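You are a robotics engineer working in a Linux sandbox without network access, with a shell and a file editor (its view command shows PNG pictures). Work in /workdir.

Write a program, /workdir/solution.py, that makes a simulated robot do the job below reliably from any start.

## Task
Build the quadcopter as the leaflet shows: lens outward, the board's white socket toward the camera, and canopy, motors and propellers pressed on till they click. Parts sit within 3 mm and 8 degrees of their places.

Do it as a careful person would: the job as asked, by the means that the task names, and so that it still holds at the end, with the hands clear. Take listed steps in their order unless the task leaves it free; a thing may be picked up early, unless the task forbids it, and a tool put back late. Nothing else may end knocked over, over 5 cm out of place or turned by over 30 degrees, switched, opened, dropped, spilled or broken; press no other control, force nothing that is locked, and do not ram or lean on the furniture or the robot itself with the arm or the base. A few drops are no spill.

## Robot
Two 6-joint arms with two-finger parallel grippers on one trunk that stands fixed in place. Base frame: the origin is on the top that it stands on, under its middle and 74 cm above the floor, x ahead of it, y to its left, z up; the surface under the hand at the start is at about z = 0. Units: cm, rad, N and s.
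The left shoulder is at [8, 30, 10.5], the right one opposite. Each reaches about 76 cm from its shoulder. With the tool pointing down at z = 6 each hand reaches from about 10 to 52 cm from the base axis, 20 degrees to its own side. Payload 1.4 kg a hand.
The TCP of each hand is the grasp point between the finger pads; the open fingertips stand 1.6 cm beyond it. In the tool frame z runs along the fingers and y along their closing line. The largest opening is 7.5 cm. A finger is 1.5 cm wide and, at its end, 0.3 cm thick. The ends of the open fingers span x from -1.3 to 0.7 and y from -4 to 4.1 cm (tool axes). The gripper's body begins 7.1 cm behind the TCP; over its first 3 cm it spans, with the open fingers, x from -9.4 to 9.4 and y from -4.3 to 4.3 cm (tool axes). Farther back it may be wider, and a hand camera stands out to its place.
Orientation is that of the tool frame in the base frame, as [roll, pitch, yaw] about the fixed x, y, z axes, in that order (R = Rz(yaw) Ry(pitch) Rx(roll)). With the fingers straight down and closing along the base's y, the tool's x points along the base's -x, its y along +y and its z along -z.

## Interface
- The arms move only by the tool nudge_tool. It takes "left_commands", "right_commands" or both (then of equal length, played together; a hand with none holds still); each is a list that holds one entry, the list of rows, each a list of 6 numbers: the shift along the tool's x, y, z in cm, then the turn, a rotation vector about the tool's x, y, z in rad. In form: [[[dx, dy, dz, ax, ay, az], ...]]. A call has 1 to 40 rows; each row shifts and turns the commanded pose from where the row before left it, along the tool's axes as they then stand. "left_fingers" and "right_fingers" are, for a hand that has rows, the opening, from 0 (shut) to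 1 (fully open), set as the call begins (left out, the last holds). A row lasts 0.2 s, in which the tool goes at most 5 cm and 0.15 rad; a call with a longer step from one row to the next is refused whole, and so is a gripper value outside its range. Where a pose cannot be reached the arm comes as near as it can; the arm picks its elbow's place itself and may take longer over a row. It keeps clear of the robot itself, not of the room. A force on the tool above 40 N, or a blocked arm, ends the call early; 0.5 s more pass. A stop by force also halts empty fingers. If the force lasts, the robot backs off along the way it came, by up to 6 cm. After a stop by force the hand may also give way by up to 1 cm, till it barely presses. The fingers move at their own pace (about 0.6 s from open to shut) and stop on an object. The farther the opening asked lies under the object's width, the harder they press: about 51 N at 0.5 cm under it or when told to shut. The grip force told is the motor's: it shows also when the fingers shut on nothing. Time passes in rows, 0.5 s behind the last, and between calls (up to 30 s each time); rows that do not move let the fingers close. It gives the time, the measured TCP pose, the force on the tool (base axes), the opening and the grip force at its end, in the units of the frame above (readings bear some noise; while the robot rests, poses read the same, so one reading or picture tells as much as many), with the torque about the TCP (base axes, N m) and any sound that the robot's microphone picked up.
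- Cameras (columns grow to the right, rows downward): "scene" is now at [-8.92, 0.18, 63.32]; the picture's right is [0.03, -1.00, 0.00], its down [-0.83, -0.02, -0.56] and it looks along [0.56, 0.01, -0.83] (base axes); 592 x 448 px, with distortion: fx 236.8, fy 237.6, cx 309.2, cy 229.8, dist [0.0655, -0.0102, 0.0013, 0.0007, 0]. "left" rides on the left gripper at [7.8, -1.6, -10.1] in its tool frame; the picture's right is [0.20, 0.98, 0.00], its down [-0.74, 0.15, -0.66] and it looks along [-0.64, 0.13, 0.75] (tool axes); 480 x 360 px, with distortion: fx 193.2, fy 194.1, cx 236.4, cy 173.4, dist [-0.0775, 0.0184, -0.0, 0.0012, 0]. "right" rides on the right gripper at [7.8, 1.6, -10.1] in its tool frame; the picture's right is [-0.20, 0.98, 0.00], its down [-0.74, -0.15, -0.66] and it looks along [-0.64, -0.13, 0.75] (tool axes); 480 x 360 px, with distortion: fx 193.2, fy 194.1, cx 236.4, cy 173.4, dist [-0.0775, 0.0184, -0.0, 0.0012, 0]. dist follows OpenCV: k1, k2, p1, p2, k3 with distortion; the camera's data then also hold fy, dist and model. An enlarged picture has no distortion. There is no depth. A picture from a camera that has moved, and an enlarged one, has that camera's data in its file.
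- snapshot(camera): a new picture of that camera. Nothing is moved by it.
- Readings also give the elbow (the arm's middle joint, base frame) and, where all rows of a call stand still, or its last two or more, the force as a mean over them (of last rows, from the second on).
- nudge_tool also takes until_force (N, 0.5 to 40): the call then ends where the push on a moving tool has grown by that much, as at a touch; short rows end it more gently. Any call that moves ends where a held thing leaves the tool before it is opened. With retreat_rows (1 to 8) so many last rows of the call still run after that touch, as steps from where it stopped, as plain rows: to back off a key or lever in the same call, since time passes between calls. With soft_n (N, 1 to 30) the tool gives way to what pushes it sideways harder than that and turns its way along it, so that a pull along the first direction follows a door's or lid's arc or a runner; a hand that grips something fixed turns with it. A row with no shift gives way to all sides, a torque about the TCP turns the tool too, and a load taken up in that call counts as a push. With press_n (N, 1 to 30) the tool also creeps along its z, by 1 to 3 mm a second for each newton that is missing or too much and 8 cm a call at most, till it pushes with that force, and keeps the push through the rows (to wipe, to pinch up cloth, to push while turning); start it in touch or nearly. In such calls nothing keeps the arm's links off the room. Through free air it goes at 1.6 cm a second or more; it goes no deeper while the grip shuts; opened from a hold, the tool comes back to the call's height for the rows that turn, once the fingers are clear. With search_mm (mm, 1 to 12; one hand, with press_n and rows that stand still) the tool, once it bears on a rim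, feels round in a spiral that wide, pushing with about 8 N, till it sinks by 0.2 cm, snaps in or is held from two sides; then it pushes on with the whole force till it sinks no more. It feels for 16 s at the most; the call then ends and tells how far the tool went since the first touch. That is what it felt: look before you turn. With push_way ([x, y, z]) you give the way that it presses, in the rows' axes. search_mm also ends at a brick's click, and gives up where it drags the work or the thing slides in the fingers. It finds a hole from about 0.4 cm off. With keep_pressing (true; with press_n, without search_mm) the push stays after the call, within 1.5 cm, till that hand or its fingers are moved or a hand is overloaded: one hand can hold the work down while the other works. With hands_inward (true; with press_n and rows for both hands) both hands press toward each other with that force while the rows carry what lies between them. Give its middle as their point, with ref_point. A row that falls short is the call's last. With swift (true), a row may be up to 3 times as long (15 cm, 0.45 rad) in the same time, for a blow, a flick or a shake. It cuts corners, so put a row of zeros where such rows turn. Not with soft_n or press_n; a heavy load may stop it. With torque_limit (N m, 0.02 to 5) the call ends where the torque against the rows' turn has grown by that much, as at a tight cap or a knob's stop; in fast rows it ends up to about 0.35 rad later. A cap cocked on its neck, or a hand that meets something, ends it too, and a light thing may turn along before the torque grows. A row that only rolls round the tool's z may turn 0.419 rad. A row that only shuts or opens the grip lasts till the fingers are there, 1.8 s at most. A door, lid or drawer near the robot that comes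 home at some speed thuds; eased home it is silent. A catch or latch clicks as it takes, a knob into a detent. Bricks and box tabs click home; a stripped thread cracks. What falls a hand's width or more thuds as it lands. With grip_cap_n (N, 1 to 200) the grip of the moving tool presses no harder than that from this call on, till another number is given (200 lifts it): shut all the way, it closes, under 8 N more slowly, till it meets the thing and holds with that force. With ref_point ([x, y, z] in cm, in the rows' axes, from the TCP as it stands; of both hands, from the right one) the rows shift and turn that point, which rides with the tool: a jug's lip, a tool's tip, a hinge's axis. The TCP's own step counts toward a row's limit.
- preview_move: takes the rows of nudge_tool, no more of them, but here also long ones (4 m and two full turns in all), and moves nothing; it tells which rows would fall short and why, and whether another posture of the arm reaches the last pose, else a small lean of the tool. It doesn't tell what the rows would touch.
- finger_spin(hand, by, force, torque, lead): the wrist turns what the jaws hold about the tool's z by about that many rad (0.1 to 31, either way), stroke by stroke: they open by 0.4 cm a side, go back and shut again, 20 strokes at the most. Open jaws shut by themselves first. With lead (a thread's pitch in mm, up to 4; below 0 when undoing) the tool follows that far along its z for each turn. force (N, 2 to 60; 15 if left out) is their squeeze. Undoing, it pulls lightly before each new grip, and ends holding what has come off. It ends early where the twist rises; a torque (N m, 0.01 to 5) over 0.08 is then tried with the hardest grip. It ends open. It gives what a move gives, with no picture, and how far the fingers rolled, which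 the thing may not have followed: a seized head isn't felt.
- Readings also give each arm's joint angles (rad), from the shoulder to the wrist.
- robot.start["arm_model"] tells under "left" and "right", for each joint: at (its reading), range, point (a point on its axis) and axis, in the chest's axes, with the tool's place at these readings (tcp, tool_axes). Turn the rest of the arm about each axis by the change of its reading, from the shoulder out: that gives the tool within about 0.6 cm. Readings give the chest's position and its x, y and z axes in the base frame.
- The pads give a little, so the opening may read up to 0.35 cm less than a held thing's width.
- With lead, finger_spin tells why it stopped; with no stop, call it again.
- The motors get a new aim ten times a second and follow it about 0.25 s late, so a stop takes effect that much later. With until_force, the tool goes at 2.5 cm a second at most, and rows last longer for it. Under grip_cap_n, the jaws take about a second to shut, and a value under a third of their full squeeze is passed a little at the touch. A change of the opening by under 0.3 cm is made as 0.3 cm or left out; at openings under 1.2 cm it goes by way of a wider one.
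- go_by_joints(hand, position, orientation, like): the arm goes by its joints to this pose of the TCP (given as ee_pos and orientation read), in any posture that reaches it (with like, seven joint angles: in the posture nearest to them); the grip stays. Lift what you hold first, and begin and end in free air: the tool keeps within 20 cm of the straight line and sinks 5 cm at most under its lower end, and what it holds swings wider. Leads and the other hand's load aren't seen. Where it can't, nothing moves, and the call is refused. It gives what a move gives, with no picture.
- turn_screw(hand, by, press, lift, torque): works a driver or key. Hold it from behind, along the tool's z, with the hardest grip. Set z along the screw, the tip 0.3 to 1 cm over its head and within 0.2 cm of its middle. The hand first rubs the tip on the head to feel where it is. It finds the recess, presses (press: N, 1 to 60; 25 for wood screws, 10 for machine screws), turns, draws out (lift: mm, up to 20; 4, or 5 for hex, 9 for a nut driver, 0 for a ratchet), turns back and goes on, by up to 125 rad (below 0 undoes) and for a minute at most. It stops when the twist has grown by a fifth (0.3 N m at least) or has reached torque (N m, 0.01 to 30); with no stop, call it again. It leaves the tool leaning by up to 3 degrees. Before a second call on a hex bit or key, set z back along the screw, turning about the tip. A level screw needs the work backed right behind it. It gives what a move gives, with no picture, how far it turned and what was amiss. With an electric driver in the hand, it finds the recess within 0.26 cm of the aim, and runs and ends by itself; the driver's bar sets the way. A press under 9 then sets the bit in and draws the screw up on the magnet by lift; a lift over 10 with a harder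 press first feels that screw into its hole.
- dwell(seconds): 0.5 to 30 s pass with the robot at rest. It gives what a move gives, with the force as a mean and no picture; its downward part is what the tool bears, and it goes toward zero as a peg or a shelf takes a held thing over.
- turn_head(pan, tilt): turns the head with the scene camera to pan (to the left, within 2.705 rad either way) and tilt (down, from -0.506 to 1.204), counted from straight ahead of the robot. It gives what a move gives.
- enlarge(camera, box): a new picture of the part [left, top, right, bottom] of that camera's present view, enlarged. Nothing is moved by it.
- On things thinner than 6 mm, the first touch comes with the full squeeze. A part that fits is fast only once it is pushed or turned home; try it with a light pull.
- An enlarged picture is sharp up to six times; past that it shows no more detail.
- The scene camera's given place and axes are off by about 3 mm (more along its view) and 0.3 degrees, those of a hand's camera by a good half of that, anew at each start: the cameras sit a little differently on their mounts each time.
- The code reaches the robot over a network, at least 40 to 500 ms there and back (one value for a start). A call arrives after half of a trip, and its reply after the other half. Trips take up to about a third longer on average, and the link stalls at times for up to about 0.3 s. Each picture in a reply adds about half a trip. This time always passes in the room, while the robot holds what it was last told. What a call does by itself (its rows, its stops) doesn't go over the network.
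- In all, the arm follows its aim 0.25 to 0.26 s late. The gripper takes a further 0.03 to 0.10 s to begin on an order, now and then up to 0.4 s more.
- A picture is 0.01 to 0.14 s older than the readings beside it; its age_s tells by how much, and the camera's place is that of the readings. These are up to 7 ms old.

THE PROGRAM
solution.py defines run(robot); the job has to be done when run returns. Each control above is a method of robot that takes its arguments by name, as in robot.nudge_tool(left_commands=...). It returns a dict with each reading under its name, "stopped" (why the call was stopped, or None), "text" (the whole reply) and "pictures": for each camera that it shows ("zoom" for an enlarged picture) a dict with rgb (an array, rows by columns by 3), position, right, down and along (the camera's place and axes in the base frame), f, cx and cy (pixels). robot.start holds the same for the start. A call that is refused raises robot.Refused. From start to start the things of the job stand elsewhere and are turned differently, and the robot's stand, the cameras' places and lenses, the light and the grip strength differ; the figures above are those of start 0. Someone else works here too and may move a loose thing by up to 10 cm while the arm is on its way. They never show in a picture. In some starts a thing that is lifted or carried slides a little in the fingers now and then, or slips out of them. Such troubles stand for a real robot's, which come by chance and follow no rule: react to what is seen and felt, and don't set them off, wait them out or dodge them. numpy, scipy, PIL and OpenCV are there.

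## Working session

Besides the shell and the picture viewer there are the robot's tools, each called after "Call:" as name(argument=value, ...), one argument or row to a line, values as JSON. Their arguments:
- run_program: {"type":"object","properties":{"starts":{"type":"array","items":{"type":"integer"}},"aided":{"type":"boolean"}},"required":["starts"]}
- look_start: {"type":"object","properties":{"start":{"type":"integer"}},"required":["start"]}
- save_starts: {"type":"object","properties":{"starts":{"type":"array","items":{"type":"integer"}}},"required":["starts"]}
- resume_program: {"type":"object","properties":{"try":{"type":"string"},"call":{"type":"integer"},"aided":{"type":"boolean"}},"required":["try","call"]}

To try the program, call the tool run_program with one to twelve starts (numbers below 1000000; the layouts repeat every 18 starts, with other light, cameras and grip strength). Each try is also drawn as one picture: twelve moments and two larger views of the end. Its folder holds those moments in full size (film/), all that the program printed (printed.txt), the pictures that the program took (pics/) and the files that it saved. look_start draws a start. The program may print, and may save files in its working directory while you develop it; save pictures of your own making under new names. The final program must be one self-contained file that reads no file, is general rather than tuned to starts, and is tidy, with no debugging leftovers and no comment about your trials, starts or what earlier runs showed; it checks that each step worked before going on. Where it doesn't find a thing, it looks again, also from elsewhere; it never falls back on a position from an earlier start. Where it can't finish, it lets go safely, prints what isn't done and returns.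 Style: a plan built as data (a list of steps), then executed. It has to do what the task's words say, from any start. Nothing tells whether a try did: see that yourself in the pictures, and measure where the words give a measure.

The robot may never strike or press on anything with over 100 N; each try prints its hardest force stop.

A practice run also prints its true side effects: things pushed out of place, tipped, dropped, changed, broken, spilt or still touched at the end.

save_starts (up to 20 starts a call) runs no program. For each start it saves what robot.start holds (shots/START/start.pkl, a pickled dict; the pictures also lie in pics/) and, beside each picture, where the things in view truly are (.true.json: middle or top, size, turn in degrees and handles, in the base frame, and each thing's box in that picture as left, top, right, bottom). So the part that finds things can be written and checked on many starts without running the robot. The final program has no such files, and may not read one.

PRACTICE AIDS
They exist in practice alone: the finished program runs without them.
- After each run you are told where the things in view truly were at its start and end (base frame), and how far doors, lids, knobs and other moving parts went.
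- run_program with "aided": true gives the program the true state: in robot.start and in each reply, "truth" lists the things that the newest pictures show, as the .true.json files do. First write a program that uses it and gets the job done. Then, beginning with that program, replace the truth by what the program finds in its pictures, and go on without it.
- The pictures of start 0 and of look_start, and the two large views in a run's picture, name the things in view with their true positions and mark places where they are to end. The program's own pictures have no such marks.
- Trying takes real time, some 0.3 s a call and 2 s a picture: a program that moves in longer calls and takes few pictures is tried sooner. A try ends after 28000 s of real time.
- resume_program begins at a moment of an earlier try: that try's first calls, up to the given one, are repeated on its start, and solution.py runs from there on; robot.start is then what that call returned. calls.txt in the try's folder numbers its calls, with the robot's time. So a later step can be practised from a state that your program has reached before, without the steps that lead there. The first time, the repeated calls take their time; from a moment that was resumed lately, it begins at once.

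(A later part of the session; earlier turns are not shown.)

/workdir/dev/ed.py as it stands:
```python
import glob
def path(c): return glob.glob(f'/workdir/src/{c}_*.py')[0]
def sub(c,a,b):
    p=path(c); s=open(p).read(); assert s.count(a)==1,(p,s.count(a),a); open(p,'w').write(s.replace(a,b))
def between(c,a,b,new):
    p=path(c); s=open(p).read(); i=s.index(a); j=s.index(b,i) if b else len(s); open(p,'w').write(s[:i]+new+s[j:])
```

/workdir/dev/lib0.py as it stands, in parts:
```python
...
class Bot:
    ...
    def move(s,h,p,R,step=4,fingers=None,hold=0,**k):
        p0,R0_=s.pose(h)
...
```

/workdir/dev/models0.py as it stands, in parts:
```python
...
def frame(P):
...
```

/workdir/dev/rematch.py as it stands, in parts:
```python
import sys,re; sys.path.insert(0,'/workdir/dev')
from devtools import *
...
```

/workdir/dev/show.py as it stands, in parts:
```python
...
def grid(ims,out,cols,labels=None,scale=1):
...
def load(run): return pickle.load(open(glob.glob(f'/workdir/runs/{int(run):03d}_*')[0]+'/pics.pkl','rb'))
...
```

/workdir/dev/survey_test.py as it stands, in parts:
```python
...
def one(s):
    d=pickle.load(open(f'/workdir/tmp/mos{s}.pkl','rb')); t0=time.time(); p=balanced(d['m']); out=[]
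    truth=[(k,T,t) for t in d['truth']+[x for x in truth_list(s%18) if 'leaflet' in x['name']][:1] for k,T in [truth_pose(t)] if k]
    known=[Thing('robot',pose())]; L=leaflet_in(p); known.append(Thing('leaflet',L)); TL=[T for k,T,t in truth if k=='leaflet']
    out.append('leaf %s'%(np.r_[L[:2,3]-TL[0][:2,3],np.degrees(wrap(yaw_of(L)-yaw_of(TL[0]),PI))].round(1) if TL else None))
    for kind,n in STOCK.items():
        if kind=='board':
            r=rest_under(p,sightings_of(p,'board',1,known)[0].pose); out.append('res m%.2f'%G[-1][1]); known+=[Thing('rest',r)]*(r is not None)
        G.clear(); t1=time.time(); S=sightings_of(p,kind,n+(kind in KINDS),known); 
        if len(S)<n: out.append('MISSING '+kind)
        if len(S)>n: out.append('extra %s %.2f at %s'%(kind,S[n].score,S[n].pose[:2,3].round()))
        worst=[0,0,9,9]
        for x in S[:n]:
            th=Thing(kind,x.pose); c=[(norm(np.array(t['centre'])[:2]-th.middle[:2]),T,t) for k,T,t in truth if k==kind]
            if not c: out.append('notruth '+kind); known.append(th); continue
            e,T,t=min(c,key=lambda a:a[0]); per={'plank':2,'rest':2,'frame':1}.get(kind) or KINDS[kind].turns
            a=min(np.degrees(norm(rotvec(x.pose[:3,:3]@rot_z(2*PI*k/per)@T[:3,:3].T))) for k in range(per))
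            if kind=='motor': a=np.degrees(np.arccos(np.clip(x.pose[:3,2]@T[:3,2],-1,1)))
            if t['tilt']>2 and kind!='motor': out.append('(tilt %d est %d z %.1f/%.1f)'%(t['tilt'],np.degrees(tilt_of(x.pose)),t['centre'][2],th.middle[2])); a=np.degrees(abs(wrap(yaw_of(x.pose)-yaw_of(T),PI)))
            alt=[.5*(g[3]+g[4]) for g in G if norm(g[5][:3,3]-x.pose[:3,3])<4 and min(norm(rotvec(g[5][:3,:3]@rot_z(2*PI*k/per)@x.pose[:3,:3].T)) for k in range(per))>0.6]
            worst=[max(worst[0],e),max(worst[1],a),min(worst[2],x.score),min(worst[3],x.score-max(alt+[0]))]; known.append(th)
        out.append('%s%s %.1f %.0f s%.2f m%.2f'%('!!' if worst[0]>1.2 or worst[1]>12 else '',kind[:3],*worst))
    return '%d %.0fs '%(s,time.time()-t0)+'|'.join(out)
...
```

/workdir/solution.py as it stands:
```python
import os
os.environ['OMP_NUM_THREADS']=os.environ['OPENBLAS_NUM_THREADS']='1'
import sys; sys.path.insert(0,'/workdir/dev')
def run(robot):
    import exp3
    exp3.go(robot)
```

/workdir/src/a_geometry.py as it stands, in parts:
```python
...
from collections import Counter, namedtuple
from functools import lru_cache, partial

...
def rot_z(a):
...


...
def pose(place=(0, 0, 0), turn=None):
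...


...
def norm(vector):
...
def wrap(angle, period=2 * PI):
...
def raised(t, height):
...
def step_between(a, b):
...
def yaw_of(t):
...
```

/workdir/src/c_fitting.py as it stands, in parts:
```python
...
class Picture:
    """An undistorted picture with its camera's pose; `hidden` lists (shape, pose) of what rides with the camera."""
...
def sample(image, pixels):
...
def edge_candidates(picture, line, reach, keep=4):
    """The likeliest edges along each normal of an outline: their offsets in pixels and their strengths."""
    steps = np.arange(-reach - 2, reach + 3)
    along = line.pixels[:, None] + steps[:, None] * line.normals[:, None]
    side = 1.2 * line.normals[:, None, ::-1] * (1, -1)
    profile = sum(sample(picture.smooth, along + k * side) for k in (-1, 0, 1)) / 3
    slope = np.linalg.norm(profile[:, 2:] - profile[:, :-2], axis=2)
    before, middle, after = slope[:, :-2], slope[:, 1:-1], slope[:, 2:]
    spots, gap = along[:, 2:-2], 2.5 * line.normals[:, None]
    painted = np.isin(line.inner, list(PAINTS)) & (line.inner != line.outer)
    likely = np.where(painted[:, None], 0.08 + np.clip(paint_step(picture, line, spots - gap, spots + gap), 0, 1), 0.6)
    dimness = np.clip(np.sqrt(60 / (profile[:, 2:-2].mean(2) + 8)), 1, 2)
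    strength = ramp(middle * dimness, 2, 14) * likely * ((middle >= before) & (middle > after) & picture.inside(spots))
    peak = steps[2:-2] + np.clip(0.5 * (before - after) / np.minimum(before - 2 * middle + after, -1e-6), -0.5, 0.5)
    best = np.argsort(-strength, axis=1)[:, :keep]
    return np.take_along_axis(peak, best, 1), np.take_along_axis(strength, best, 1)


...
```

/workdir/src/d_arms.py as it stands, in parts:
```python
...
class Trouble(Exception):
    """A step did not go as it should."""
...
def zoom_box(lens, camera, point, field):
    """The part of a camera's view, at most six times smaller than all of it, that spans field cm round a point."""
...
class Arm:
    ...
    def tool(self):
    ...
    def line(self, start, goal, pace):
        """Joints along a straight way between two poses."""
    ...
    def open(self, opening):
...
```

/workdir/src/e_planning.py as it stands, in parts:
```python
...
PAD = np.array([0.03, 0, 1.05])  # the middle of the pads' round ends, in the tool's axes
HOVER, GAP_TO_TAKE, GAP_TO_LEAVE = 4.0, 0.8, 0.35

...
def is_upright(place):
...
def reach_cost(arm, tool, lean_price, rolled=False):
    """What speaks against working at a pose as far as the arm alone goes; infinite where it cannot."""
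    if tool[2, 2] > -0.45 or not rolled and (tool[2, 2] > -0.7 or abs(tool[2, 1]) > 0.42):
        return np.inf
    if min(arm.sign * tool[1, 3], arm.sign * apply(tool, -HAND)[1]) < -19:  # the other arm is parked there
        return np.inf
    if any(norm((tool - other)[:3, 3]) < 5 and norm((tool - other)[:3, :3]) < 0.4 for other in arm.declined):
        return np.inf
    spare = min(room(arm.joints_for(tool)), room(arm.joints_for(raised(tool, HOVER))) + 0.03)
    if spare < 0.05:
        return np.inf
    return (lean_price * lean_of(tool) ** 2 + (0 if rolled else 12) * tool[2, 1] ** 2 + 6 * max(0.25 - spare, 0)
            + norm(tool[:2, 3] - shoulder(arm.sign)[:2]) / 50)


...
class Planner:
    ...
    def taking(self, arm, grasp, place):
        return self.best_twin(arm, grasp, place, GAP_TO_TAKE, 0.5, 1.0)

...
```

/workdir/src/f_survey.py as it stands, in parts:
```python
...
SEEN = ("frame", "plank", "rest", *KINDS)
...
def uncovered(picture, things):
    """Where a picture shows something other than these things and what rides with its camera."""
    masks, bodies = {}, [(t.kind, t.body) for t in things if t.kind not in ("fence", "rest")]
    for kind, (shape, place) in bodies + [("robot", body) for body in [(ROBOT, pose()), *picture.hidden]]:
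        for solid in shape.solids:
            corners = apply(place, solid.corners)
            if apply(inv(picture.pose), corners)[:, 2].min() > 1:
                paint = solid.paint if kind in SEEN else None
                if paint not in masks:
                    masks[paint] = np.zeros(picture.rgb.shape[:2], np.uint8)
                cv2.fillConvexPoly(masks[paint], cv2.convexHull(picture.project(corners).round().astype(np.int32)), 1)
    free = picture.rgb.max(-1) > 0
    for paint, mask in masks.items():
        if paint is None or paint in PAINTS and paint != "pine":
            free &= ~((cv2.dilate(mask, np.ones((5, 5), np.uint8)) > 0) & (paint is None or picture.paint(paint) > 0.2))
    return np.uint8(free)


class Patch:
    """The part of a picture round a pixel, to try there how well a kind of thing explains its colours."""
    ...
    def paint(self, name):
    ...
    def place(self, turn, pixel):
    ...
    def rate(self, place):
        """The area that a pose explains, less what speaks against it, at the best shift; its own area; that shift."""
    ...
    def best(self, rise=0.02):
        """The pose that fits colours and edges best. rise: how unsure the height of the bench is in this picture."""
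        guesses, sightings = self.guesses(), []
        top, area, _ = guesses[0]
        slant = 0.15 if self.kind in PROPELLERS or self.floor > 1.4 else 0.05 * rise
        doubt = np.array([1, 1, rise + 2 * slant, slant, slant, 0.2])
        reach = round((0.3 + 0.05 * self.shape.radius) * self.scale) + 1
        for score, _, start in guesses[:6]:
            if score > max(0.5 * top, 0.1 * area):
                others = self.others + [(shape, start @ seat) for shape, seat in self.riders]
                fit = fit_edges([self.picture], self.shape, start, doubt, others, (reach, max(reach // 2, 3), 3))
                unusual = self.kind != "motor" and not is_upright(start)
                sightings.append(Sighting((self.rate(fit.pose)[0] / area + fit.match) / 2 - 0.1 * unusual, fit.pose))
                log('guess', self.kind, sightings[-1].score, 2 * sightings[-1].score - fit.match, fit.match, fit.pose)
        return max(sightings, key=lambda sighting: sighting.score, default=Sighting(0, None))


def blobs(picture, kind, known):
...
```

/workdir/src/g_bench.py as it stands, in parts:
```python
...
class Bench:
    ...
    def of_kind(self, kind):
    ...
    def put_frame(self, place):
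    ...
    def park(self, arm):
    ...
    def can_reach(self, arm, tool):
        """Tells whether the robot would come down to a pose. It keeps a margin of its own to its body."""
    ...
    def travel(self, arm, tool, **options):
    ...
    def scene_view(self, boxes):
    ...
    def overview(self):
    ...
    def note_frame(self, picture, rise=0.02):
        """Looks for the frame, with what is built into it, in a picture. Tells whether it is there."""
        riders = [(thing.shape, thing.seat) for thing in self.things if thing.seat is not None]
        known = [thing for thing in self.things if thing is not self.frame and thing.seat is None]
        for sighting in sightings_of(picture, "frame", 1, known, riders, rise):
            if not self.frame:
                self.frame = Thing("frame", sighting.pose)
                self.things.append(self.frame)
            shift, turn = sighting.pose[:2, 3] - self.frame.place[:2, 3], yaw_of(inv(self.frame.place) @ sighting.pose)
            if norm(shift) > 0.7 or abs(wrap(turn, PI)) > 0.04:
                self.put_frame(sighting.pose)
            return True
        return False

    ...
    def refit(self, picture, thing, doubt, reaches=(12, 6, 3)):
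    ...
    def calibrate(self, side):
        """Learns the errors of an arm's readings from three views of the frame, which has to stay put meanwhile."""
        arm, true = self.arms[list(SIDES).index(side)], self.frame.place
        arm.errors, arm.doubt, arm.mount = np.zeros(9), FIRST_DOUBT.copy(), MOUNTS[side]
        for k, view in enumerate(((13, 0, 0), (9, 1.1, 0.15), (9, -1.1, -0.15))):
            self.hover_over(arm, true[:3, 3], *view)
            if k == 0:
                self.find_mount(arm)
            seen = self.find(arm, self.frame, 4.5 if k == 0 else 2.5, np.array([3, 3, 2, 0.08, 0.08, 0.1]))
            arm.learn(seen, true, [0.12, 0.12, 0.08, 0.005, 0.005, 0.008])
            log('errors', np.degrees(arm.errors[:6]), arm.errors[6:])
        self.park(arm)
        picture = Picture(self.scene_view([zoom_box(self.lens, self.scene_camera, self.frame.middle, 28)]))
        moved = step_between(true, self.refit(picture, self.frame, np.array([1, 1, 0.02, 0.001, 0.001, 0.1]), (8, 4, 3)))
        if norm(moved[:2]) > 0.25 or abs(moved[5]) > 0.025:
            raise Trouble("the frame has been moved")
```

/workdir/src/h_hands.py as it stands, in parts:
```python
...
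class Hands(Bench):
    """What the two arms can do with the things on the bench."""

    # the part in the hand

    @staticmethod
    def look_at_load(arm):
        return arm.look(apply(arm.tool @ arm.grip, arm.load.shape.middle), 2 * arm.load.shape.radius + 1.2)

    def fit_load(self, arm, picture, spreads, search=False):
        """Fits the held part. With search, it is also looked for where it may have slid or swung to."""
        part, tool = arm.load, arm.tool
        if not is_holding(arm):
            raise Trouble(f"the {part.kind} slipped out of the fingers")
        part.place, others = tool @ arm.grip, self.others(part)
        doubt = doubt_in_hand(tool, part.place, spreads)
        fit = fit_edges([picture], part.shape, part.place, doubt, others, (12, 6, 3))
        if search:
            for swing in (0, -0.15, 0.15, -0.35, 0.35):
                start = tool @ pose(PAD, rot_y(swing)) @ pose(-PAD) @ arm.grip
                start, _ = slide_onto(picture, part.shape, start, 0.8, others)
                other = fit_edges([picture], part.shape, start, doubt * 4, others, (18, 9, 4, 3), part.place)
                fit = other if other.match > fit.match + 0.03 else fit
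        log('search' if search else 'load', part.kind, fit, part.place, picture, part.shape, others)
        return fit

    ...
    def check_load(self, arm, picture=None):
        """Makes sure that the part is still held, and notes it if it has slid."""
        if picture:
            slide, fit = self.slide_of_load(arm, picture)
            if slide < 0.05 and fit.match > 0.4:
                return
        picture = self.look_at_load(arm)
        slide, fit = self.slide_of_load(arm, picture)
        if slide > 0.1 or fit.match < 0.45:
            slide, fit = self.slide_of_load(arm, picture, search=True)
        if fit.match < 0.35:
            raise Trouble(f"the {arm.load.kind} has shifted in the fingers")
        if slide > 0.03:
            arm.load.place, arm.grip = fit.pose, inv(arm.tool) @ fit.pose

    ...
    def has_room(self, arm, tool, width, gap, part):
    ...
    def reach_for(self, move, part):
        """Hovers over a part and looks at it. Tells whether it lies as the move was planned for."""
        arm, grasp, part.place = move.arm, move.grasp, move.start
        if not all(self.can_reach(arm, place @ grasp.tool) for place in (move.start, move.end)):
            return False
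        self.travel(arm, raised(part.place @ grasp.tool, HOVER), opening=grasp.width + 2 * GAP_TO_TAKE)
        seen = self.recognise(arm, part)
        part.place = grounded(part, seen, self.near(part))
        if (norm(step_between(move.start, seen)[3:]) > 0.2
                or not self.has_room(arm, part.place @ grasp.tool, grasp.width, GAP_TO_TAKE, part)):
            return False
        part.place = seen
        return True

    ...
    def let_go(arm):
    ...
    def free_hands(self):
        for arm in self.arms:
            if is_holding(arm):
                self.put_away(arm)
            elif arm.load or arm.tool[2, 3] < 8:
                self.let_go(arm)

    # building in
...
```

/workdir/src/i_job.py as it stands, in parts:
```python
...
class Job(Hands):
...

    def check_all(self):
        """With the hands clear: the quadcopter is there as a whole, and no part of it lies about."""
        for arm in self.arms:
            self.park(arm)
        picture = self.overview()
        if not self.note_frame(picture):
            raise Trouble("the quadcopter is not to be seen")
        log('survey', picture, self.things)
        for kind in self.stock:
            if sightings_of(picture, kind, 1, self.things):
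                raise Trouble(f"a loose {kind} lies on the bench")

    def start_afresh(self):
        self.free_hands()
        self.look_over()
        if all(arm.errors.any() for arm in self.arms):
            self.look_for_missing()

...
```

```bash
cd /workdir; cat > tmp/e4.py <<'EOF'
import sys; sys.path.insert(0,'/workdir/dev')
from ed import *
sub('e','HOVER, GAP_TO_TAKE, GAP_TO_LEAVE = 4.0, 0.8, 0.35','HOVER, GAP_TO_TAKE, GAP_TO_LEAVE = 4.0, 0.5, 0.35')
sub('e','GAP_TO_TAKE, 0.5, 1.0)','GAP_TO_TAKE, 0.8, 1.0)')
EOF
python3 tmp/e4.py; cat dev/sf.py dev/lg.sh dev/rematch.py; grep -a -n "camera" runs/024_start43/log.txt | cut -c1-170 | head -70
```

```text
import sys,glob; sys.path.insert(0,'/workdir/dev')
from show import grid
from PIL import Image
# usage: sf.py RUN START cols scale fitnums
d=f'/workdir/runs/{int(sys.argv[1]):03d}_start{sys.argv[2]}'
def f(i): return d+'/fits/%04d.jpg'%int(i) if i.isdigit() else glob.glob(d+'/pics/%03d_*.png'%int(i[1:]))[0]
grid([Image.open(f(i)).convert('RGB') for i in sys.argv[5:]],'/workdir/tmp/a.png',int(sys.argv[3]),sys.argv[5:],float(sys.argv[4]))
#!/bin/bash
# usage: lg.sh RUN START [from-pattern] [to-pattern]; compact log
f=/workdir/runs/$(printf %03d $1)_start$2/log.txt
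sed -n "/${3:-=====}/,${4:+/$4/}$([ -z "$4" ] && echo '$')p" $f | grep -v "slide 0.0[0-2]" | grep -v "refit frame" | sed "s/'//g; s/grip_cap_n/cap/; s/left_fingers/f/; s/right_fingers/f/" | cut -c1-150
import sys,re; sys.path.insert(0,'/workdir/dev')
from devtools import *
from collections import defaultdict
cv2.setNumThreads(1)
res=defaultdict(list); rng=np.random.default_rng(0)
for f in sorted(glob.glob(f'/workdir/runs/{int(sys.argv[1]):03d}_*/log.txt')):
    for n,tag,kind,m in re.findall(r'#(\d+) (\w+) (\w+) m([\d.]+)',open(f).read()):
        if kind not in sys.argv[2].split() or tag not in('load','touch','refit','find'): continue
        p,d=loadfit(f.split('/')[-2],int(n)); sh=SHAPES[kind]
        a=fit_edges([p],sh,d['fit'],np.array([.1,.1,.1,.01,.01,.01]),d['others'],(5,3))
        ang=rng.uniform(0,7); sft=(p.pose[:3,0]*np.cos(ang)+p.pose[:3,1]*np.sin(ang))*0.25
        b=fit_edges([p],sh,pose(sft)@d['fit'],np.array([.001]*6),d['others'],(3,))
        res[kind,tag].append((a.match,b.match,norm(p.project(apply(a.pose,sh.middle))-p.project(apply(d['fit'],sh.middle)))/p.scale(d['fit'][:3,3])))
for k,v in sorted(res.items()):
    v=np.array(v); print(k,len(v),'right',np.percentile(v[:,0],[0,10,50]).round(2),'wrong',np.percentile(v[:,1],[50,90,100]).round(2),'moved',np.percentile(v[:,2],[50,100]))
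38:guess camera 0.83 0.78 0.88 [24.73 38.03 -0.00] yaw41 tilt0
39:guess camera 0.71 0.55 0.86 [23.94 37.38 0.95] yaw142 tilt90
40:guess camera 0.60 0.51 0.70 [24.71 38.00 2.41] yaw-140 tilt180
41:guess camera 0.63 0.51 0.74 [25.75 38.97 0.95] yaw-60 tilt90
42:guess camera 0.37 0.36 0.38 [24.90 37.91 2.41] yaw-28 tilt180
43:guess camera 0.44 0.37 0.52 [24.78 39.08 0.96] yaw-49 tilt90
246:===== camera into its pocket, lens outward step 7 call 119 wall 301
250:guess camera 0.98 0.96 1.00 [24.37 38.48 -0.30] yaw39 tilt2
251:guess camera 0.77 0.64 0.91 [24.39 38.49 2.15] yaw-141 tilt179
252:guess camera 0.51 0.64 0.39 [24.44 38.42 -0.36] yaw116 tilt1
253:guess camera 0.42 0.36 0.48 [26.67 38.24 -0.39] yaw145 tilt90
254:guess camera 0.45 0.49 0.42 [23.00 39.87 2.09] yaw42 tilt90
255:guess camera 0.33 0.29 0.36 [24.99 36.39 -0.61] yaw22 tilt89
256:  #67 recognise camera m0.98 n0 [-0.36 0.45 -0.30] [0.55 1.47 -2.58]
259:  #68 touch camera m0.85 n380 [0.03 -0.05 -0.03] [-0.12 0.22 -0.41]
262:  #69 touch camera m0.89 n291 [0.06 -0.09 -0.02] [0.01 -0.25 0.05]
266:  #70 load camera m0.86 n256 [-0.06 0.08 0.03] [-0.62 0.11 -0.49]
269:  #71 load camera m0.26 n259 [0.10 0.02 0.06] [0.03 -0.44 -0.02]
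271:  #72 search camera m0.26 n259 [0.10 0.02 0.06] [0.03 -0.44 -0.02]
273:Trouble the camera has shifted in the fingers 
299:guess camera 0.66 0.59 0.73 [14.35 12.48 2.41] yaw167 tilt180
300:guess camera 0.84 0.85 0.83 [14.32 12.43 -0.00] yaw-21 tilt0
301:guess camera 0.51 0.50 0.52 [15.90 12.24 0.95] yaw31 tilt90
302:guess camera 0.52 0.48 0.57 [13.17 13.17 0.95] yaw-149 tilt90
303:guess camera 0.47 0.34 0.61 [14.32 12.42 2.41] yaw-21 tilt180
304:guess camera 0.32 0.31 0.33 [14.51 11.08 0.95] yaw143 tilt90
308:guess camera 0.96 0.98 0.94 [14.36 12.47 0.04] yaw-21 tilt1
309:guess camera 0.75 0.65 0.86 [14.37 12.46 2.46] yaw159 tilt180
310:guess camera 0.44 0.56 0.32 [14.25 11.76 2.52] yaw-28 tilt179
311:guess camera 0.45 0.59 0.32 [14.32 11.85 2.49] yaw5 tilt179
312:guess camera 0.72 0.84 0.61 [14.35 12.45 -0.01] yaw158 tilt3
313:guess camera 0.64 0.83 0.44 [14.53 12.61 0.34] yaw176 tilt2
314:  #74 recognise camera m0.96 n0 [0.04 0.04 0.04] [0.70 0.23 -0.02]
317:  #75 touch camera m0.80 n303 [-0.02 0.06 0.01] [-0.36 0.06 0.11]
320:  #76 touch camera m0.79 n294 [-0.00 -0.09 -0.04] [-0.87 -0.02 0.21]
324:  #77 load camera m0.85 n219 [-0.04 -0.11 -0.04] [-0.37 0.46 -0.31]
327:  #78 load camera m0.28 n219 [0.12 0.03 0.08] [0.26 -0.77 -0.16]
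329:  #79 search camera m0.28 n219 [0.12 0.03 0.08] [0.26 -0.77 -0.16]
331:Trouble the camera has shifted in the fingers 
357:guess camera 0.73 0.69 0.77 [13.69 12.46 2.41] yaw-106 tilt180
358:guess camera 0.93 0.93 0.93 [13.67 12.44 -0.00] yaw68 tilt0
359:guess camera 0.63 0.57 0.70 [13.19 11.22 0.96] yaw158 tilt90
360:guess camera 0.48 0.53 0.44 [13.79 13.61 0.95] yaw-57 tilt90
361:guess camera 0.40 0.38 0.41 [15.38 12.19 0.96] yaw-38 tilt90
362:guess camera 0.41 0.35 0.47 [13.88 12.53 2.41] yaw155 tilt180
366:guess camera 0.97 0.95 0.99 [13.69 12.34 0.15] yaw68 tilt0
367:guess camera 0.75 0.64 0.86 [13.68 12.34 2.58] yaw-112 tilt180
368:guess camera 0.44 0.54 0.34 [14.60 12.08 2.42] yaw59 tilt180
369:guess camera 0.42 0.53 0.32 [14.66 12.15 2.28] yaw89 tilt180
370:guess camera 0.65 0.76 0.53 [13.70 12.34 0.11] yaw-112 tilt2
371:guess camera 0.40 0.43 0.37 [14.00 12.25 2.32] yaw-37 tilt180
372:  #81 recognise camera m0.97 n0 [0.02 -0.10 0.15] [0.16 0.43 0.17]
375:  #82 touch camera m0.82 n388 [0.00 0.02 -0.05] [-0.26 -0.39 -0.25]
378:  #83 touch camera m0.76 n302 [-0.04 -0.01 0.00] [-0.24 -1.57 0.20]
381:  #84 touch camera m0.78 n295 [-0.06 -0.03 0.03] [0.13 0.37 0.11]
384:  #85 touch camera m0.76 n301 [-0.18 0.03 0.08] [0.22 -0.27 0.44]
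387:  #86 touch camera m0.78 n378 [0.12 -0.05 -0.06] [-0.01 0.70 -0.50]
391:  #87 load camera m0.87 n254 [0.09 -0.03 -0.04] [-0.79 0.06 0.56]
394:  #88 load camera m0.32 n255 [0.07 0.02 0.04] [0.09 -0.45 -0.01]
396:  #89 search camera m0.32 n255 [0.07 0.02 0.04] [0.09 -0.45 -0.01]
398:Trouble the camera has shifted in the fingers 
424:guess camera 0.80 0.86 0.73 [14.26 12.53 -0.00] yaw-22 tilt0
425:guess camera 0.64 0.61 0.66 [14.30 12.57 2.41] yaw167 tilt180
426:guess camera 0.50 0.53 0.46 [15.84 12.33 0.95] yaw25 tilt90
427:guess camera 0.49 0.50 0.48 [13.10 13.26 0.95] yaw163 tilt90
428:guess camera 0.45 0.35 0.56 [14.25 12.51 2.41] yaw-21 tilt180
429:guess camera 0.32 0.35 0.29 [13.32 13.18 0.96] yaw83 tilt90
433:guess camera 0.96 0.97 0.95 [14.33 12.55 0.11] yaw-22 tilt1
434:guess camera 0.75 0.64 0.87 [14.34 12.56 2.55] yaw159 tilt180
435:guess camera 0.46 0.58 0.35 [14.21 11.66 2.33] yaw6 tilt179
```

```bash
cd /workdir; python3 - <<'EOF'
import sys; sys.path.insert(0,'/workdir/dev')
from show import grid
from PIL import Image
L=[(43,70),(43,71),(45,64),(45,67),(45,68),(45,69)]
grid([Image.open(f'/workdir/runs/024_start{s}/fits/%04d.jpg'%n).convert('RGB') for s,n in L],'/workdir/tmp/a.png',3,[str(l) for l in L],0.7)
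EOF
```

```text
(no output)
```

View /workdir/tmp/a.png

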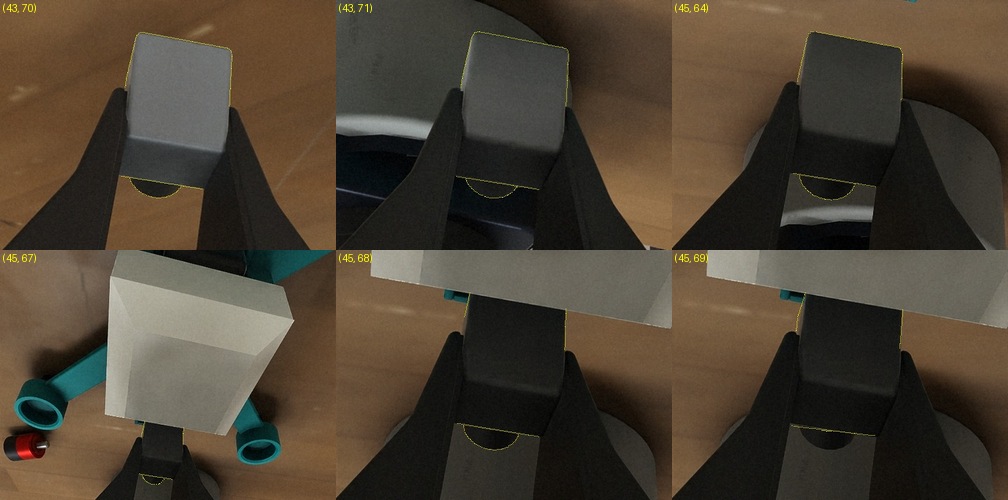

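```bash
cd /workdir; python3 dev/rematch.py 24 "camera motor" ; cat > tmp/e5.py <<'EOF'
import sys; sys.path.insert(0,'/workdir/dev')
from ed import *
sub('c','''    dimness = np.clip(''','''    alike = sample(picture.paint("grey"), spots - gap) * sample(picture.paint("grey"), spots + gap)
    likely += 0.3 * alike * (np.isin(line.inner, ("grey", "black")) & (line.outer == ""))[:, None]  # as before the robot
    dimness = np.clip(''')
sub('h','''            for swing in (0, -0.15, 0.15, -0.35, 0.35):''','''            seen = fit.seen + 1
            for swing in (0, -0.15, 0.15, -0.35, 0.35):''')
sub('h','''other if other.match > fit.match + 0.03 else fit''','''other if other.match * min(other.seen / seen, 1) > fit.match + 0.03 + 0.15 * abs(swing) else fit''')
sub('h','''        if fit.match < 0.35:
            raise Trouble(f"the {arm.load.kind} has shifted in the fingers")
        if slide > 0.03:''','''        if fit.match < 0.25 and fit.seen > 60:
            raise Trouble(f"the {arm.load.kind} has shifted in the fingers")
        if slide > 0.03 and fit.match > 0.35 and fit.seen > 60:''')
sub('h','''        self.travel(arm, raised(part.place @ grasp.tool, HOVER), opening=grasp.width + 2 * GAP_TO_TAKE)
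''','''        self.travel(arm, raised(part.place @ grasp.tool, HOVER), opening=grasp.width + 1.6)
''')
sub('h','''        if (norm(step_between(move.start, seen)[3:]) > 0.2
                or not self.has_room(arm, part.place @ grasp.tool, grasp.width, GAP_TO_TAKE, part)):
            return False
        part.place = seen
''','''        gaps = [gap for gap in (0.8, GAP_TO_TAKE) if self.has_room(arm, part.place @ grasp.tool, grasp.width, gap, part)]
        if norm(step_between(move.start, seen)[3:]) > 0.2 or not gaps:
            return False
        if gaps[0] == GAP_TO_TAKE:
            arm.open(grasp.width + 2 * GAP_TO_TAKE)
        part.place = seen
''')
EOF
python3 tmp/e5.py; python3 dev/rematch.py 24 "camera motor"; grep -a -n "Trouble" runs/024_start43/log.txt | cut -c1-100; dev/lg.sh 24 42 "check the whole" | head -20
```

```text
('camera', 'load') 86 right [0.15 0.25 0.65] wrong [0.05 0.16 0.3 ] moved [0.002 0.036]
('camera', 'refit') 14 right [0.69 0.73 0.89] wrong [0.04 0.16 0.24] moved [0.004 0.013]
('camera', 'touch') 43 right [0.42 0.54 0.78] wrong [0.03 0.13 0.18] moved [0.001 0.005]
('motor', 'load') 212 right [0.11 0.58 0.67] wrong [0.11 0.19 0.44] moved [0.001 0.009]
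('motor', 'refit') 52 right [0.59 0.65 0.7 ] wrong [0.11 0.14 0.18] moved [0.001 0.007]
('motor', 'touch') 167 right [0.55 0.59 0.68] wrong [0.09 0.11 0.2 ] moved [0.001 0.006]
('camera', 'load') 86 right [0.38 0.43 0.68] wrong [0.09 0.18 0.33] moved [0.002 0.036]
('camera', 'refit') 14 right [0.69 0.73 0.89] wrong [0.05 0.19 0.24] moved [0.003 0.013]
('camera', 'touch') 43 right [0.63 0.68 0.79] wrong [0.07 0.15 0.19] moved [0.001 0.01 ]
('motor', 'load') 212 right [0.12 0.58 0.68] wrong [0.11 0.19 0.47] moved [0.001 0.007]
('motor', 'refit') 52 right [0.59 0.65 0.7 ] wrong [0.11 0.14 0.18] moved [0.001 0.007]
('motor', 'touch') 167 right [0.55 0.59 0.68] wrong [0.09 0.12 0.22] moved [0.001 0.006]
273:Trouble the camera has shifted in the fingers 
331:Trouble the camera has shifted in the fingers 
398:Trouble the camera has shifted in the fingers 
456:Trouble the camera has shifted in the fingers 
565:Trouble the camera has shifted in the fingers 
636:Trouble the camera has shifted in the fingers 
694:Trouble the camera has shifted in the fingers 
742:Trouble the camera is not where it was 
===== check the whole, hands clear step 16 call 510 wall 1280
511 t658 R12  -> [25.54 -29.65 33.05] F1 -1 0 w2.20 g0  
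guess frame 0.71 0.64 0.79 [26.22 -2.34 0.01] yaw-94 tilt0
guess frame 0.60 0.52 0.69 [26.21 -2.34 0.01] yaw86 tilt0
  #258 survey pla(34.4,-24.2,0.7) res(39.8,23.9,0.6) fra(25.9,-2.1,1.9)
guess canopy 0.50 0.80 0.19 [1.07 -45.89 0.00] yaw53 tilt0
guess canopy 0.29 0.45 0.14 [3.22 -49.58 2.50] yaw159 tilt90
guess canopy 0.31 0.46 0.16 [1.09 -45.13 2.50] yaw-126 tilt90
guess canopy 0.14 0.17 0.11 [2.65 -50.65 2.50] yaw94 tilt90
guess camera 0.03 -0.15 0.21 [18.62 -6.72 5.25] yaw-49 tilt110
guess orange 0.66 0.38 0.95 [34.54 -9.56 0.19] yaw90 tilt4
guess orange 0.50 0.12 0.89 [34.62 -9.59 1.17] yaw88 tilt169
Trouble a loose orange lies on the bench 
guess plank 0.73 0.84 0.63 [34.36 -24.24 -0.02] yaw90 tilt0
guess frame 0.72 0.64 0.79 [26.23 -2.34 0.01] yaw-94 tilt0
guess frame 0.60 0.52 0.69 [26.22 -2.34 0.01] yaw86 tilt0
  #259 survey res(39.8,23.9,0.6) fra(25.9,-2.1,1.9) pla(34.4,-24.2,0.7)
guess frame 0.72 0.64 0.79 [26.23 -2.34 0.01] yaw-94 tilt0
guess frame 0.61 0.52 0.69 [26.22 -2.34 0.01] yaw86 tilt0
  #260 survey res(39.8,23.9,0.6) fra(25.9,-2.1,1.9) pla(34.4,-24.2,0.7)
```

```bash
cd /workdir; python3 - <<'EOF'
import cv2
im=cv2.imread('/workdir/runs/024_start42/fits/0258.jpg'); print(im.shape); h,w=im.shape[:2]
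cv2.imwrite('/workdir/tmp/a.png',im[int(h*.2):int(h*.62),int(w*.33):int(w*.75)])
EOF
sed -n 565,745p runs/024_start43/log.txt | grep -v "^guess\|slide 0.0" | cut -c1-170 | tail -42
```

```text
(966, 2158, 3)
358 t446 R3  -> [11.29 -2.67 10.52] F-0 0 -1 w1.82 g32  
371 t458 R30  -> [13.99 -14.08 6.58] F-0 0 1 w1.82 g31  
372 t460 R3 {'until_force': 12} -> [14.51 -13.77 3.26] F0 -1 1 w1.82 g32  
373 t462 R8 {'press_n': 2} -> [14.48 -13.74 2.60] F-0 -1 1 w1.82 g32  
landed [0.20 0.11 0.17 -0.00 -0.00 -0.00]
374 t463 R2 {'grip_cap_n': 200, 'right_fingers': 0.35} -> [14.47 -13.81 2.54] F0 1 0 w2.62 g0  
375 t465 R3  -> [14.54 -13.69 6.49] F0 -1 -1 w2.62 g0  
376 t467 R9  -> [25.27 -30.01 32.95] F-1 -0 -1 w2.62 g0  
  #130 survey res(30.7,4.5,0.6) fra(13.8,-0.8,2.0) pla(34.6,-25.5,0.8) mot(41.1,16.4,0.9L) mot(20.9,13.2,0.9L) mot(47.7,27.3,0.9L) mot(14.3,19.4,0.9L) ora(28.5,17.3,0.6) 
MOVE right False 24.00 24.68 10.29
385 t479 R10 {'right_fingers': 0.47} -> [14.25 -14.04 6.46] F1 0 1 w3.52 g0  
  #131 recognise camera m0.93 n0 [0.19 0.21 0.01] [-0.28 1.25 -0.49]
room 0.50 0.20
387 t482 R3  -> [14.33 -13.97 3.49] F0 1 1 w3.52 g0  
  #132 touch camera m0.85 n296 [-0.07 -0.02 0.00] [-0.41 -0.59 -0.51]
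miss [-0.09 0.23 -0.91] [-0.25 -0.25 -0.67]
389 t483 R1  -> [14.19 -13.78 2.48] F0 0 0 w3.52 g0  
  #133 touch camera m0.66 n380 [0.04 0.12 -0.11] [1.25 -0.80 0.52]
miss [0.09 0.10 -0.02] [1.16 -1.16 0.17]
391 t486 R5 {'grip_cap_n': 35, 'right_fingers': 0.0} -> [14.15 -13.72 2.42] F-0 -2 2 w1.82 g31  
392 t487 R3  -> [14.18 -13.72 6.44] F0 -1 -1 w1.82 g31  
  #134 load camera m0.85 n242 [0.05 0.04 -0.01] [0.29 0.18 -0.19]
grip [-0.28 0.00 0.06 -0.01 -0.03 0.00]
394 t494 R29  -> [11.51 -3.05 8.86] F-1 -2 -1 w1.82 g31  
  #135 load camera m0.35 n238 [-0.04 -0.00 -0.00] [0.08 -0.82 -0.38]
  #136 search camera m0.35 n238 [-0.04 -0.00 -0.00] [0.08 -0.82 -0.38]
Trouble the camera has shifted in the fingers 
396 t495 R2  -> [11.53 -2.83 10.63] F1 -0 -1 w1.82 g31  
409 t501 R30  -> [9.22 -12.97 13.34] F1 -0 0 w1.82 g32  {'right hand out of reach, approached as far as the arm can': 'row 5 (row 5: joint 4 at its end (1 is at the shoul
410 t506 R27 {'until_force': 12} -> [12.02 -14.05 7.08] F-1 -1 -1 w1.82 g31  {'right hand out of reach, approached as far as the arm can': "row 17 (row 17: the arm would 
411 t507 R8 {'press_n': 2} -> [12.06 -14.12 6.87] F1 0 1 w1.82 g31  {'right hand out of reach, approached as far as the arm can': "row 4 (row 4: the arm would meet the ro
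landed [-2.47 0.21 4.43 -0.01 -0.07 1.08]
412 t508 R2 {'grip_cap_n': 200, 'right_fingers': 0.35} -> [12.05 -14.13 6.82] F0 -1 0 w2.62 g0  
413 t510 R3  -> [11.97 -13.77 10.88] F1 0 0 w2.62 g0  
414 t514 R15  -> [25.77 -30.42 32.81] F-0 1 -0 w2.62 g0  
  #137 survey res(30.7,4.5,0.6) fra(13.8,-0.8,2.0) pla(34.6,-25.5,0.8) mot(41.1,16.4,0.9L) mot(20.9,13.2,0.9L) mot(14.3,19.4,0.9L) mot(47.7,27.3,0.9L) ora(28.5,17.3,0.6) 
423 t524 L11 {'left_fingers': 1.0} -> [20.71 27.51 15.53] F-0 0 1 w7.50 g0  
  #138 survey res(30.7,4.5,0.6) fra(13.8,-0.8,2.0) pla(34.6,-25.5,0.8) mot(41.1,16.4,0.9L) mot(20.9,13.2,0.9L) mot(14.3,19.4,0.9L) mot(47.7,27.3,0.9L) ora(28.5,17.3,0.6) 
428 t530 L11 {'left_fingers': 1.0} -> [43.57 23.48 12.74] F0 0 0 w7.50 g0  
  #139 recognise camera m0.39 n0 [0.49 1.34 1.94] [-90.42 1.01 -1.50]
Trouble the camera is not where it was 
430 t534 L8  -> [25.67 29.97 32.70] F-0 1 1 w7.50 g0  
```

View /workdir/tmp/a.png

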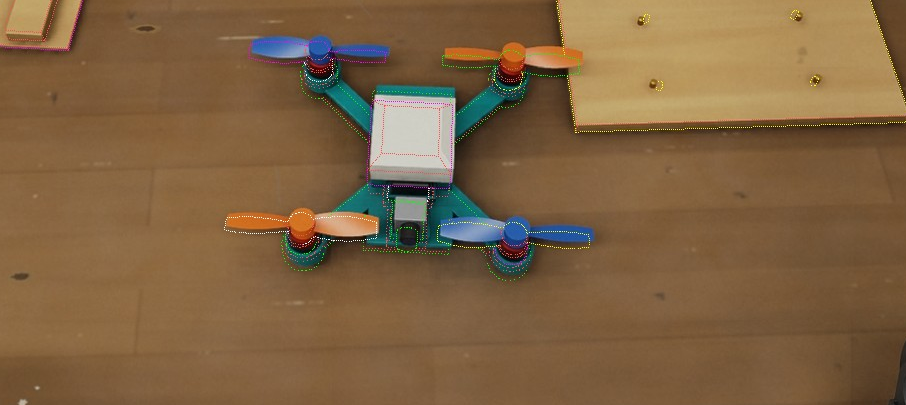

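```bash
cd /workdir; grep -a "#13[789] survey" runs/024_start43/log.txt | cut -c1-400; sed -n '/^414 t514/,/#139/p' runs/024_start43/log.txt | grep "guess camera" | head -20; python3 - <<'EOF'
import cv2,numpy as np
a=cv2.imread('/workdir/runs/024_start43/fits/0137.jpg'); b=cv2.imread('/workdir/runs/024_start43/fits/0139.jpg'); c=cv2.imread('/workdir/runs/024_start43/fits/0138.jpg'); h,w=a.shape[:2]
a=a[int(h*.15):int(h*.8),int(w*.25):int(w*.72)]; a=cv2.resize(a,(960,int(960*a.shape[0]/a.shape[1])))
cv2.imwrite('/workdir/tmp/a.png',np.vstack([a,np.hstack([cv2.resize(b,(480,360)),cv2.resize(c,(480,360))])]))
EOF
```

```text
  #137 survey res(30.7,4.5,0.6) fra(13.8,-0.8,2.0) pla(34.6,-25.5,0.8) mot(41.1,16.4,0.9L) mot(20.9,13.2,0.9L) mot(14.3,19.4,0.9L) mot(47.7,27.3,0.9L) ora(28.5,17.3,0.6) ora(29.9,-27.7,1.5) blu(22.6,-36.9,0.6) blu(20.6,-15.0,0.6)
  #138 survey res(30.7,4.5,0.6) fra(13.8,-0.8,2.0) pla(34.6,-25.5,0.8) mot(41.1,16.4,0.9L) mot(20.9,13.2,0.9L) mot(14.3,19.4,0.9L) mot(47.7,27.3,0.9L) ora(28.5,17.3,0.6) ora(29.9,-27.7,1.5) blu(22.6,-36.9,0.6) blu(20.6,-15.0,0.6) cam(51.9,21.7,1.0L)
guess camera 0.50 0.50 0.49 [21.28 -9.59 0.95] yaw125 tilt90
guess camera 0.52 0.44 0.61 [20.63 -8.77 2.41] yaw50 tilt180
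guess camera 0.46 0.43 0.48 [19.80 -7.72 0.95] yaw-18 tilt90
guess camera 0.44 0.39 0.49 [20.13 -9.91 0.96] yaw-51 tilt90
guess camera 0.45 0.38 0.53 [20.55 -8.62 2.41] yaw-53 tilt180
guess camera 0.36 0.36 0.36 [21.65 -8.20 0.95] yaw14 tilt90
guess camera 0.84 0.71 0.98 [51.44 20.46 1.19] yaw90 tilt89
guess camera 0.83 0.70 0.96 [51.87 22.92 0.88] yaw-90 tilt91
guess camera 0.82 0.70 0.94 [51.67 22.90 1.00] yaw-179 tilt91
guess camera 0.80 0.78 0.83 [51.53 21.92 0.18] yaw89 tilt1
guess camera 0.71 0.57 0.84 [51.76 21.89 2.41] yaw-90 tilt178
guess camera 0.77 0.58 0.96 [51.61 21.87 2.52] yaw-90 tilt178
guess camera 0.39 0.33 0.46 [51.93 21.79 2.89] yaw-92 tilt179
guess camera 0.33 0.25 0.41 [52.00 20.36 1.25] yaw101 tilt89
guess camera 0.32 0.23 0.41 [52.19 22.77 1.10] yaw-84 tilt91
guess camera 0.37 0.32 0.41 [51.96 21.82 0.42] yaw88 tilt1
guess camera 0.21 0.04 0.37 [51.29 21.98 1.19] yaw-94 tilt90
```

View /workdir/tmp/a.png

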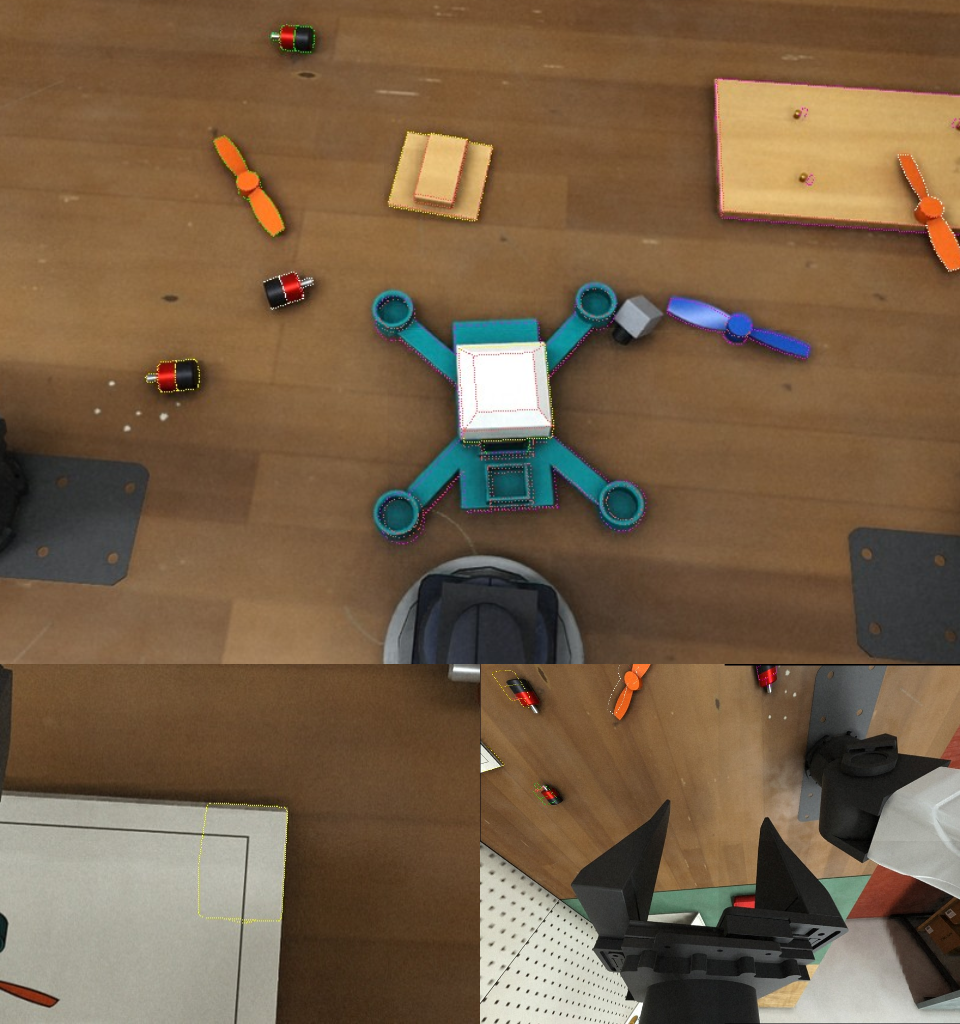

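```bash
cd /workdir; cat > tmp/e6.py <<'EOF'
import sys; sys.path.insert(0,'/workdir/dev')
from ed import *
sub('f','''                unusual = self.kind != "motor" and not is_upright(start)
                sightings.append(Sighting((self.rate(fit.pose)[0] / area + fit.match) / 2 - 0.1 * unusual, fit.pose))
''','''                sightings.append(Sighting((self.rate(fit.pose)[0] / area + fit.match) / 2, fit.pose))
''')
sub('f','''        return max(sightings, key=lambda sighting: sighting.score, default=Sighting(0, None))

''','''        usual = 0.1 * (self.kind != "motor")
        return max(sightings, key=lambda s: s.score + usual * is_upright(s.pose), default=Sighting(0, None))

''')
between('f','    free = picture.rgb.max(-1) > 0','    return np.uint8(free)','''    free = picture.rgb.max(-1) > 0
    for paint, mask in masks.items():
        if paint is None:
            size = int(picture.f / 10) if picture.hidden else 5  # a hand's camera is less sure of where it is
            free &= cv2.dilate(mask, np.ones((size, size), np.uint8)) == 0
        elif paint in PAINTS and paint != "pine":
            free &= (cv2.dilate(mask, np.ones((5, 5), np.uint8)) == 0) | (picture.paint(paint) < 0.2)
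''')
between('g','            shift, turn = sighting.pose','            return True','''            shift, turn = sighting.pose[:2, 3] - self.frame.place[:2, 3], yaw_of(inv(self.frame.place) @ sighting.pose)
            mistaken = norm(shift) < 0.7 and abs(wrap(turn - PI)) < 0.04  # its two ends are much alike
            self.put_frame(sighting.pose @ pose(turn=rot_z(PI * mistaken)))
''')
between('i','    def check_all','    def start_afresh','''    def check_all(self):
        """With the hands clear: the quadcopter is there, with the parts that hold the others down in their places."""
        for arm in self.arms:
            self.park(arm)
        if not self.note_frame(self.overview()):
            raise Trouble("the quadcopter is not to be seen")
        picture = self.frame_view()
        log('survey', picture, self.things)
        for kind in ("canopy", *PROPELLERS):
            for part in self.of_kind(kind):
                self.refit(picture, part, np.array([0.2, 0.2, 0.02, 0.01, 0.01, 0.1]), (10, 5, 3))

''')
sub('g','''    @staticmethod
    def hand_overview''','''    def frame_view(self):
        return Picture(self.scene_view([zoom_box(self.lens, self.scene_camera, self.frame.middle, 28)]))

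    @staticmethod
    def hand_overview''')
sub('g','''        picture = Picture(self.scene_view([zoom_box(self.lens, self.scene_camera, self.frame.middle, 28)]))
        moved = step_between(true, self.refit(picture, self.frame, np.array([1, 1, 0.02, 0.001, 0.001, 0.1]), (8, 4, 3)))
''','''        now = self.refit(self.frame_view(), self.frame, np.array([1, 1, 0.02, 0.001, 0.001, 0.1]), (8, 4, 3))
        moved = step_between(true, now)
''')
sub('h','''        if not all(self.can_reach(''','''        arm.open(grasp.width + 1.6)
        if not all(self.can_reach(''')
sub('h',''', HOVER), opening=grasp.width + 1.6)''',''', HOVER))''')
sub('h','''            elif arm.load or arm.tool[2, 3] < 8:
                self.let_go(arm)''','''            elif arm.load or arm.tool[2, 3] < 8:
                with suppress(Trouble):
                    self.let_go(arm)''')
sub('a','''from functools''','''from contextlib import suppress
from functools''')
EOF
python3 tmp/e6.py; cat > dev/stub.py <<'EOF'
import os; os.environ['OMP_NUM_THREADS']=os.environ['OPENBLAS_NUM_THREADS']='1'
import sys; sys.path.insert(0,'/workdir/dev')
def run(robot):
    import harness; harness.go(robot)
EOF
cp dev/stub.py solution.py; cat dev/st.sh; sed -i "s/known=\[Thing('robot',pose())\]/known=[]/" dev/survey_test.py; grep -n "uncovered(" src/*.py | cut -c1-140
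```

```text
OMP_NUM_THREADS=1 OPENBLAS_NUM_THREADS=1 python3 dev/survey_test.py $2 | python3 -c "
import sys,re
for l in sys.stdin:
    p=l.strip().split('|'); print(p[0],'|'.join(x for x in p[1:] if x[:3] in 'ext MIS $1'.split() or x[:2]=='!!'))"
src/f_survey.py:77:def uncovered(picture, things):
src/f_survey.py:115:        self.free = np.float32(sample(uncovered(picture, known), self.grid) * picture.inside(self.grid))
src/f_survey.py:175:    mask = (picture.paint(looks.paint, 1.5) > 0.6) * uncovered(picture, known)
```

```bash
cd /workdir; cat > tmp/e7.py <<'EOF'
import sys; sys.path.insert(0,'/workdir/dev')
from ed import *
sub('f','paint = solid.paint if kind in SEEN else None','paint = solid.paint if kind in SEEN else kind')
between('f','        if paint is None:','    return np.uint8(free)','''        size = int(picture.f / 8) if paint == "leaflet" and picture.hidden else 5  # a hand is less sure of where it is
        mask = cv2.dilate(mask, np.ones((size, size), np.uint8)) > 0
        if paint in ("leaflet", "robot"):
            free &= ~mask
        elif paint in PAINTS and paint != "pine":
            free &= ~mask | (picture.paint(paint) < 0.2)
''')
EOF
python3 tmp/e7.py; sed -n 77,100p src/f_survey.py; time bash dev/st.sh
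```

```text
def uncovered(picture, things):
    """Where a picture shows something other than these things and what rides with its camera."""
    masks, bodies = {}, [(t.kind, t.body) for t in things if t.kind not in ("fence", "rest")]
    for kind, (shape, place) in bodies + [("robot", body) for body in [(ROBOT, pose()), *picture.hidden]]:
        for solid in shape.solids:
            corners = apply(place, solid.corners)
            if apply(inv(picture.pose), corners)[:, 2].min() > 1:
                paint = solid.paint if kind in SEEN else kind
                if paint not in masks:
                    masks[paint] = np.zeros(picture.rgb.shape[:2], np.uint8)
                cv2.fillConvexPoly(masks[paint], cv2.convexHull(picture.project(corners).round().astype(np.int32)), 1)
    free = picture.rgb.max(-1) > 0
    for paint, mask in masks.items():
        size = int(picture.f / 8) if paint == "leaflet" and picture.hidden else 5  # a hand is less sure of where it is
        mask = cv2.dilate(mask, np.ones((size, size), np.uint8)) > 0
        if paint in ("leaflet", "robot"):
            free &= ~mask
        elif paint in PAINTS and paint != "pine":
            free &= ~mask | (picture.paint(paint) < 0.2)
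    return np.uint8(free)


class Patch:
    """The part of a picture round a pixel, to try there how well a kind of thing explains its colours."""
18 9s leaf [0.2 0.4 0.3] !!ora 0.5 16 s0.86 m0.07
19 8s leaf [-0.2 -0.4  0.3] 
20 10s leaf [ 0.4 -0.2 -0.7] 
21 8s leaf [ 0.2 -0.2  0.4] 
22 9s leaf [ 1.   0.3 -0. ] 
23 10s leaf [ 0.8 -0.4  0.2] 
24 11s leaf [ 0.5 -0.6  0.5] 
25 9s leaf [ 0.9 -0.2 -0.2] 
26 10s leaf [ 0.2  0.3 -0. ] 
27 8s leaf [ 1.1  0.1 -0.1] 
28 10s leaf [-0.   0.5 -0.1] !!pla 1.2 0 s0.67 m0.67
29 8s leaf [ 0.7  0.3 -0.3] 
30 9s leaf [ 0.6  0.1 -0.2] 
31 7s leaf [ 0.   0.4 -0.3] 
32 14s leaf [-0.4  0.2 -0.2] 
33 9s leaf [ 0.8  0.4 -0.1] 
34 9s leaf [0.8 0.  0.2] 
35 10s leaf [ 0.8 -0.6 -0.2] 
real	1m27.561s
user	2m46.753s
sys	0m1.246s
```

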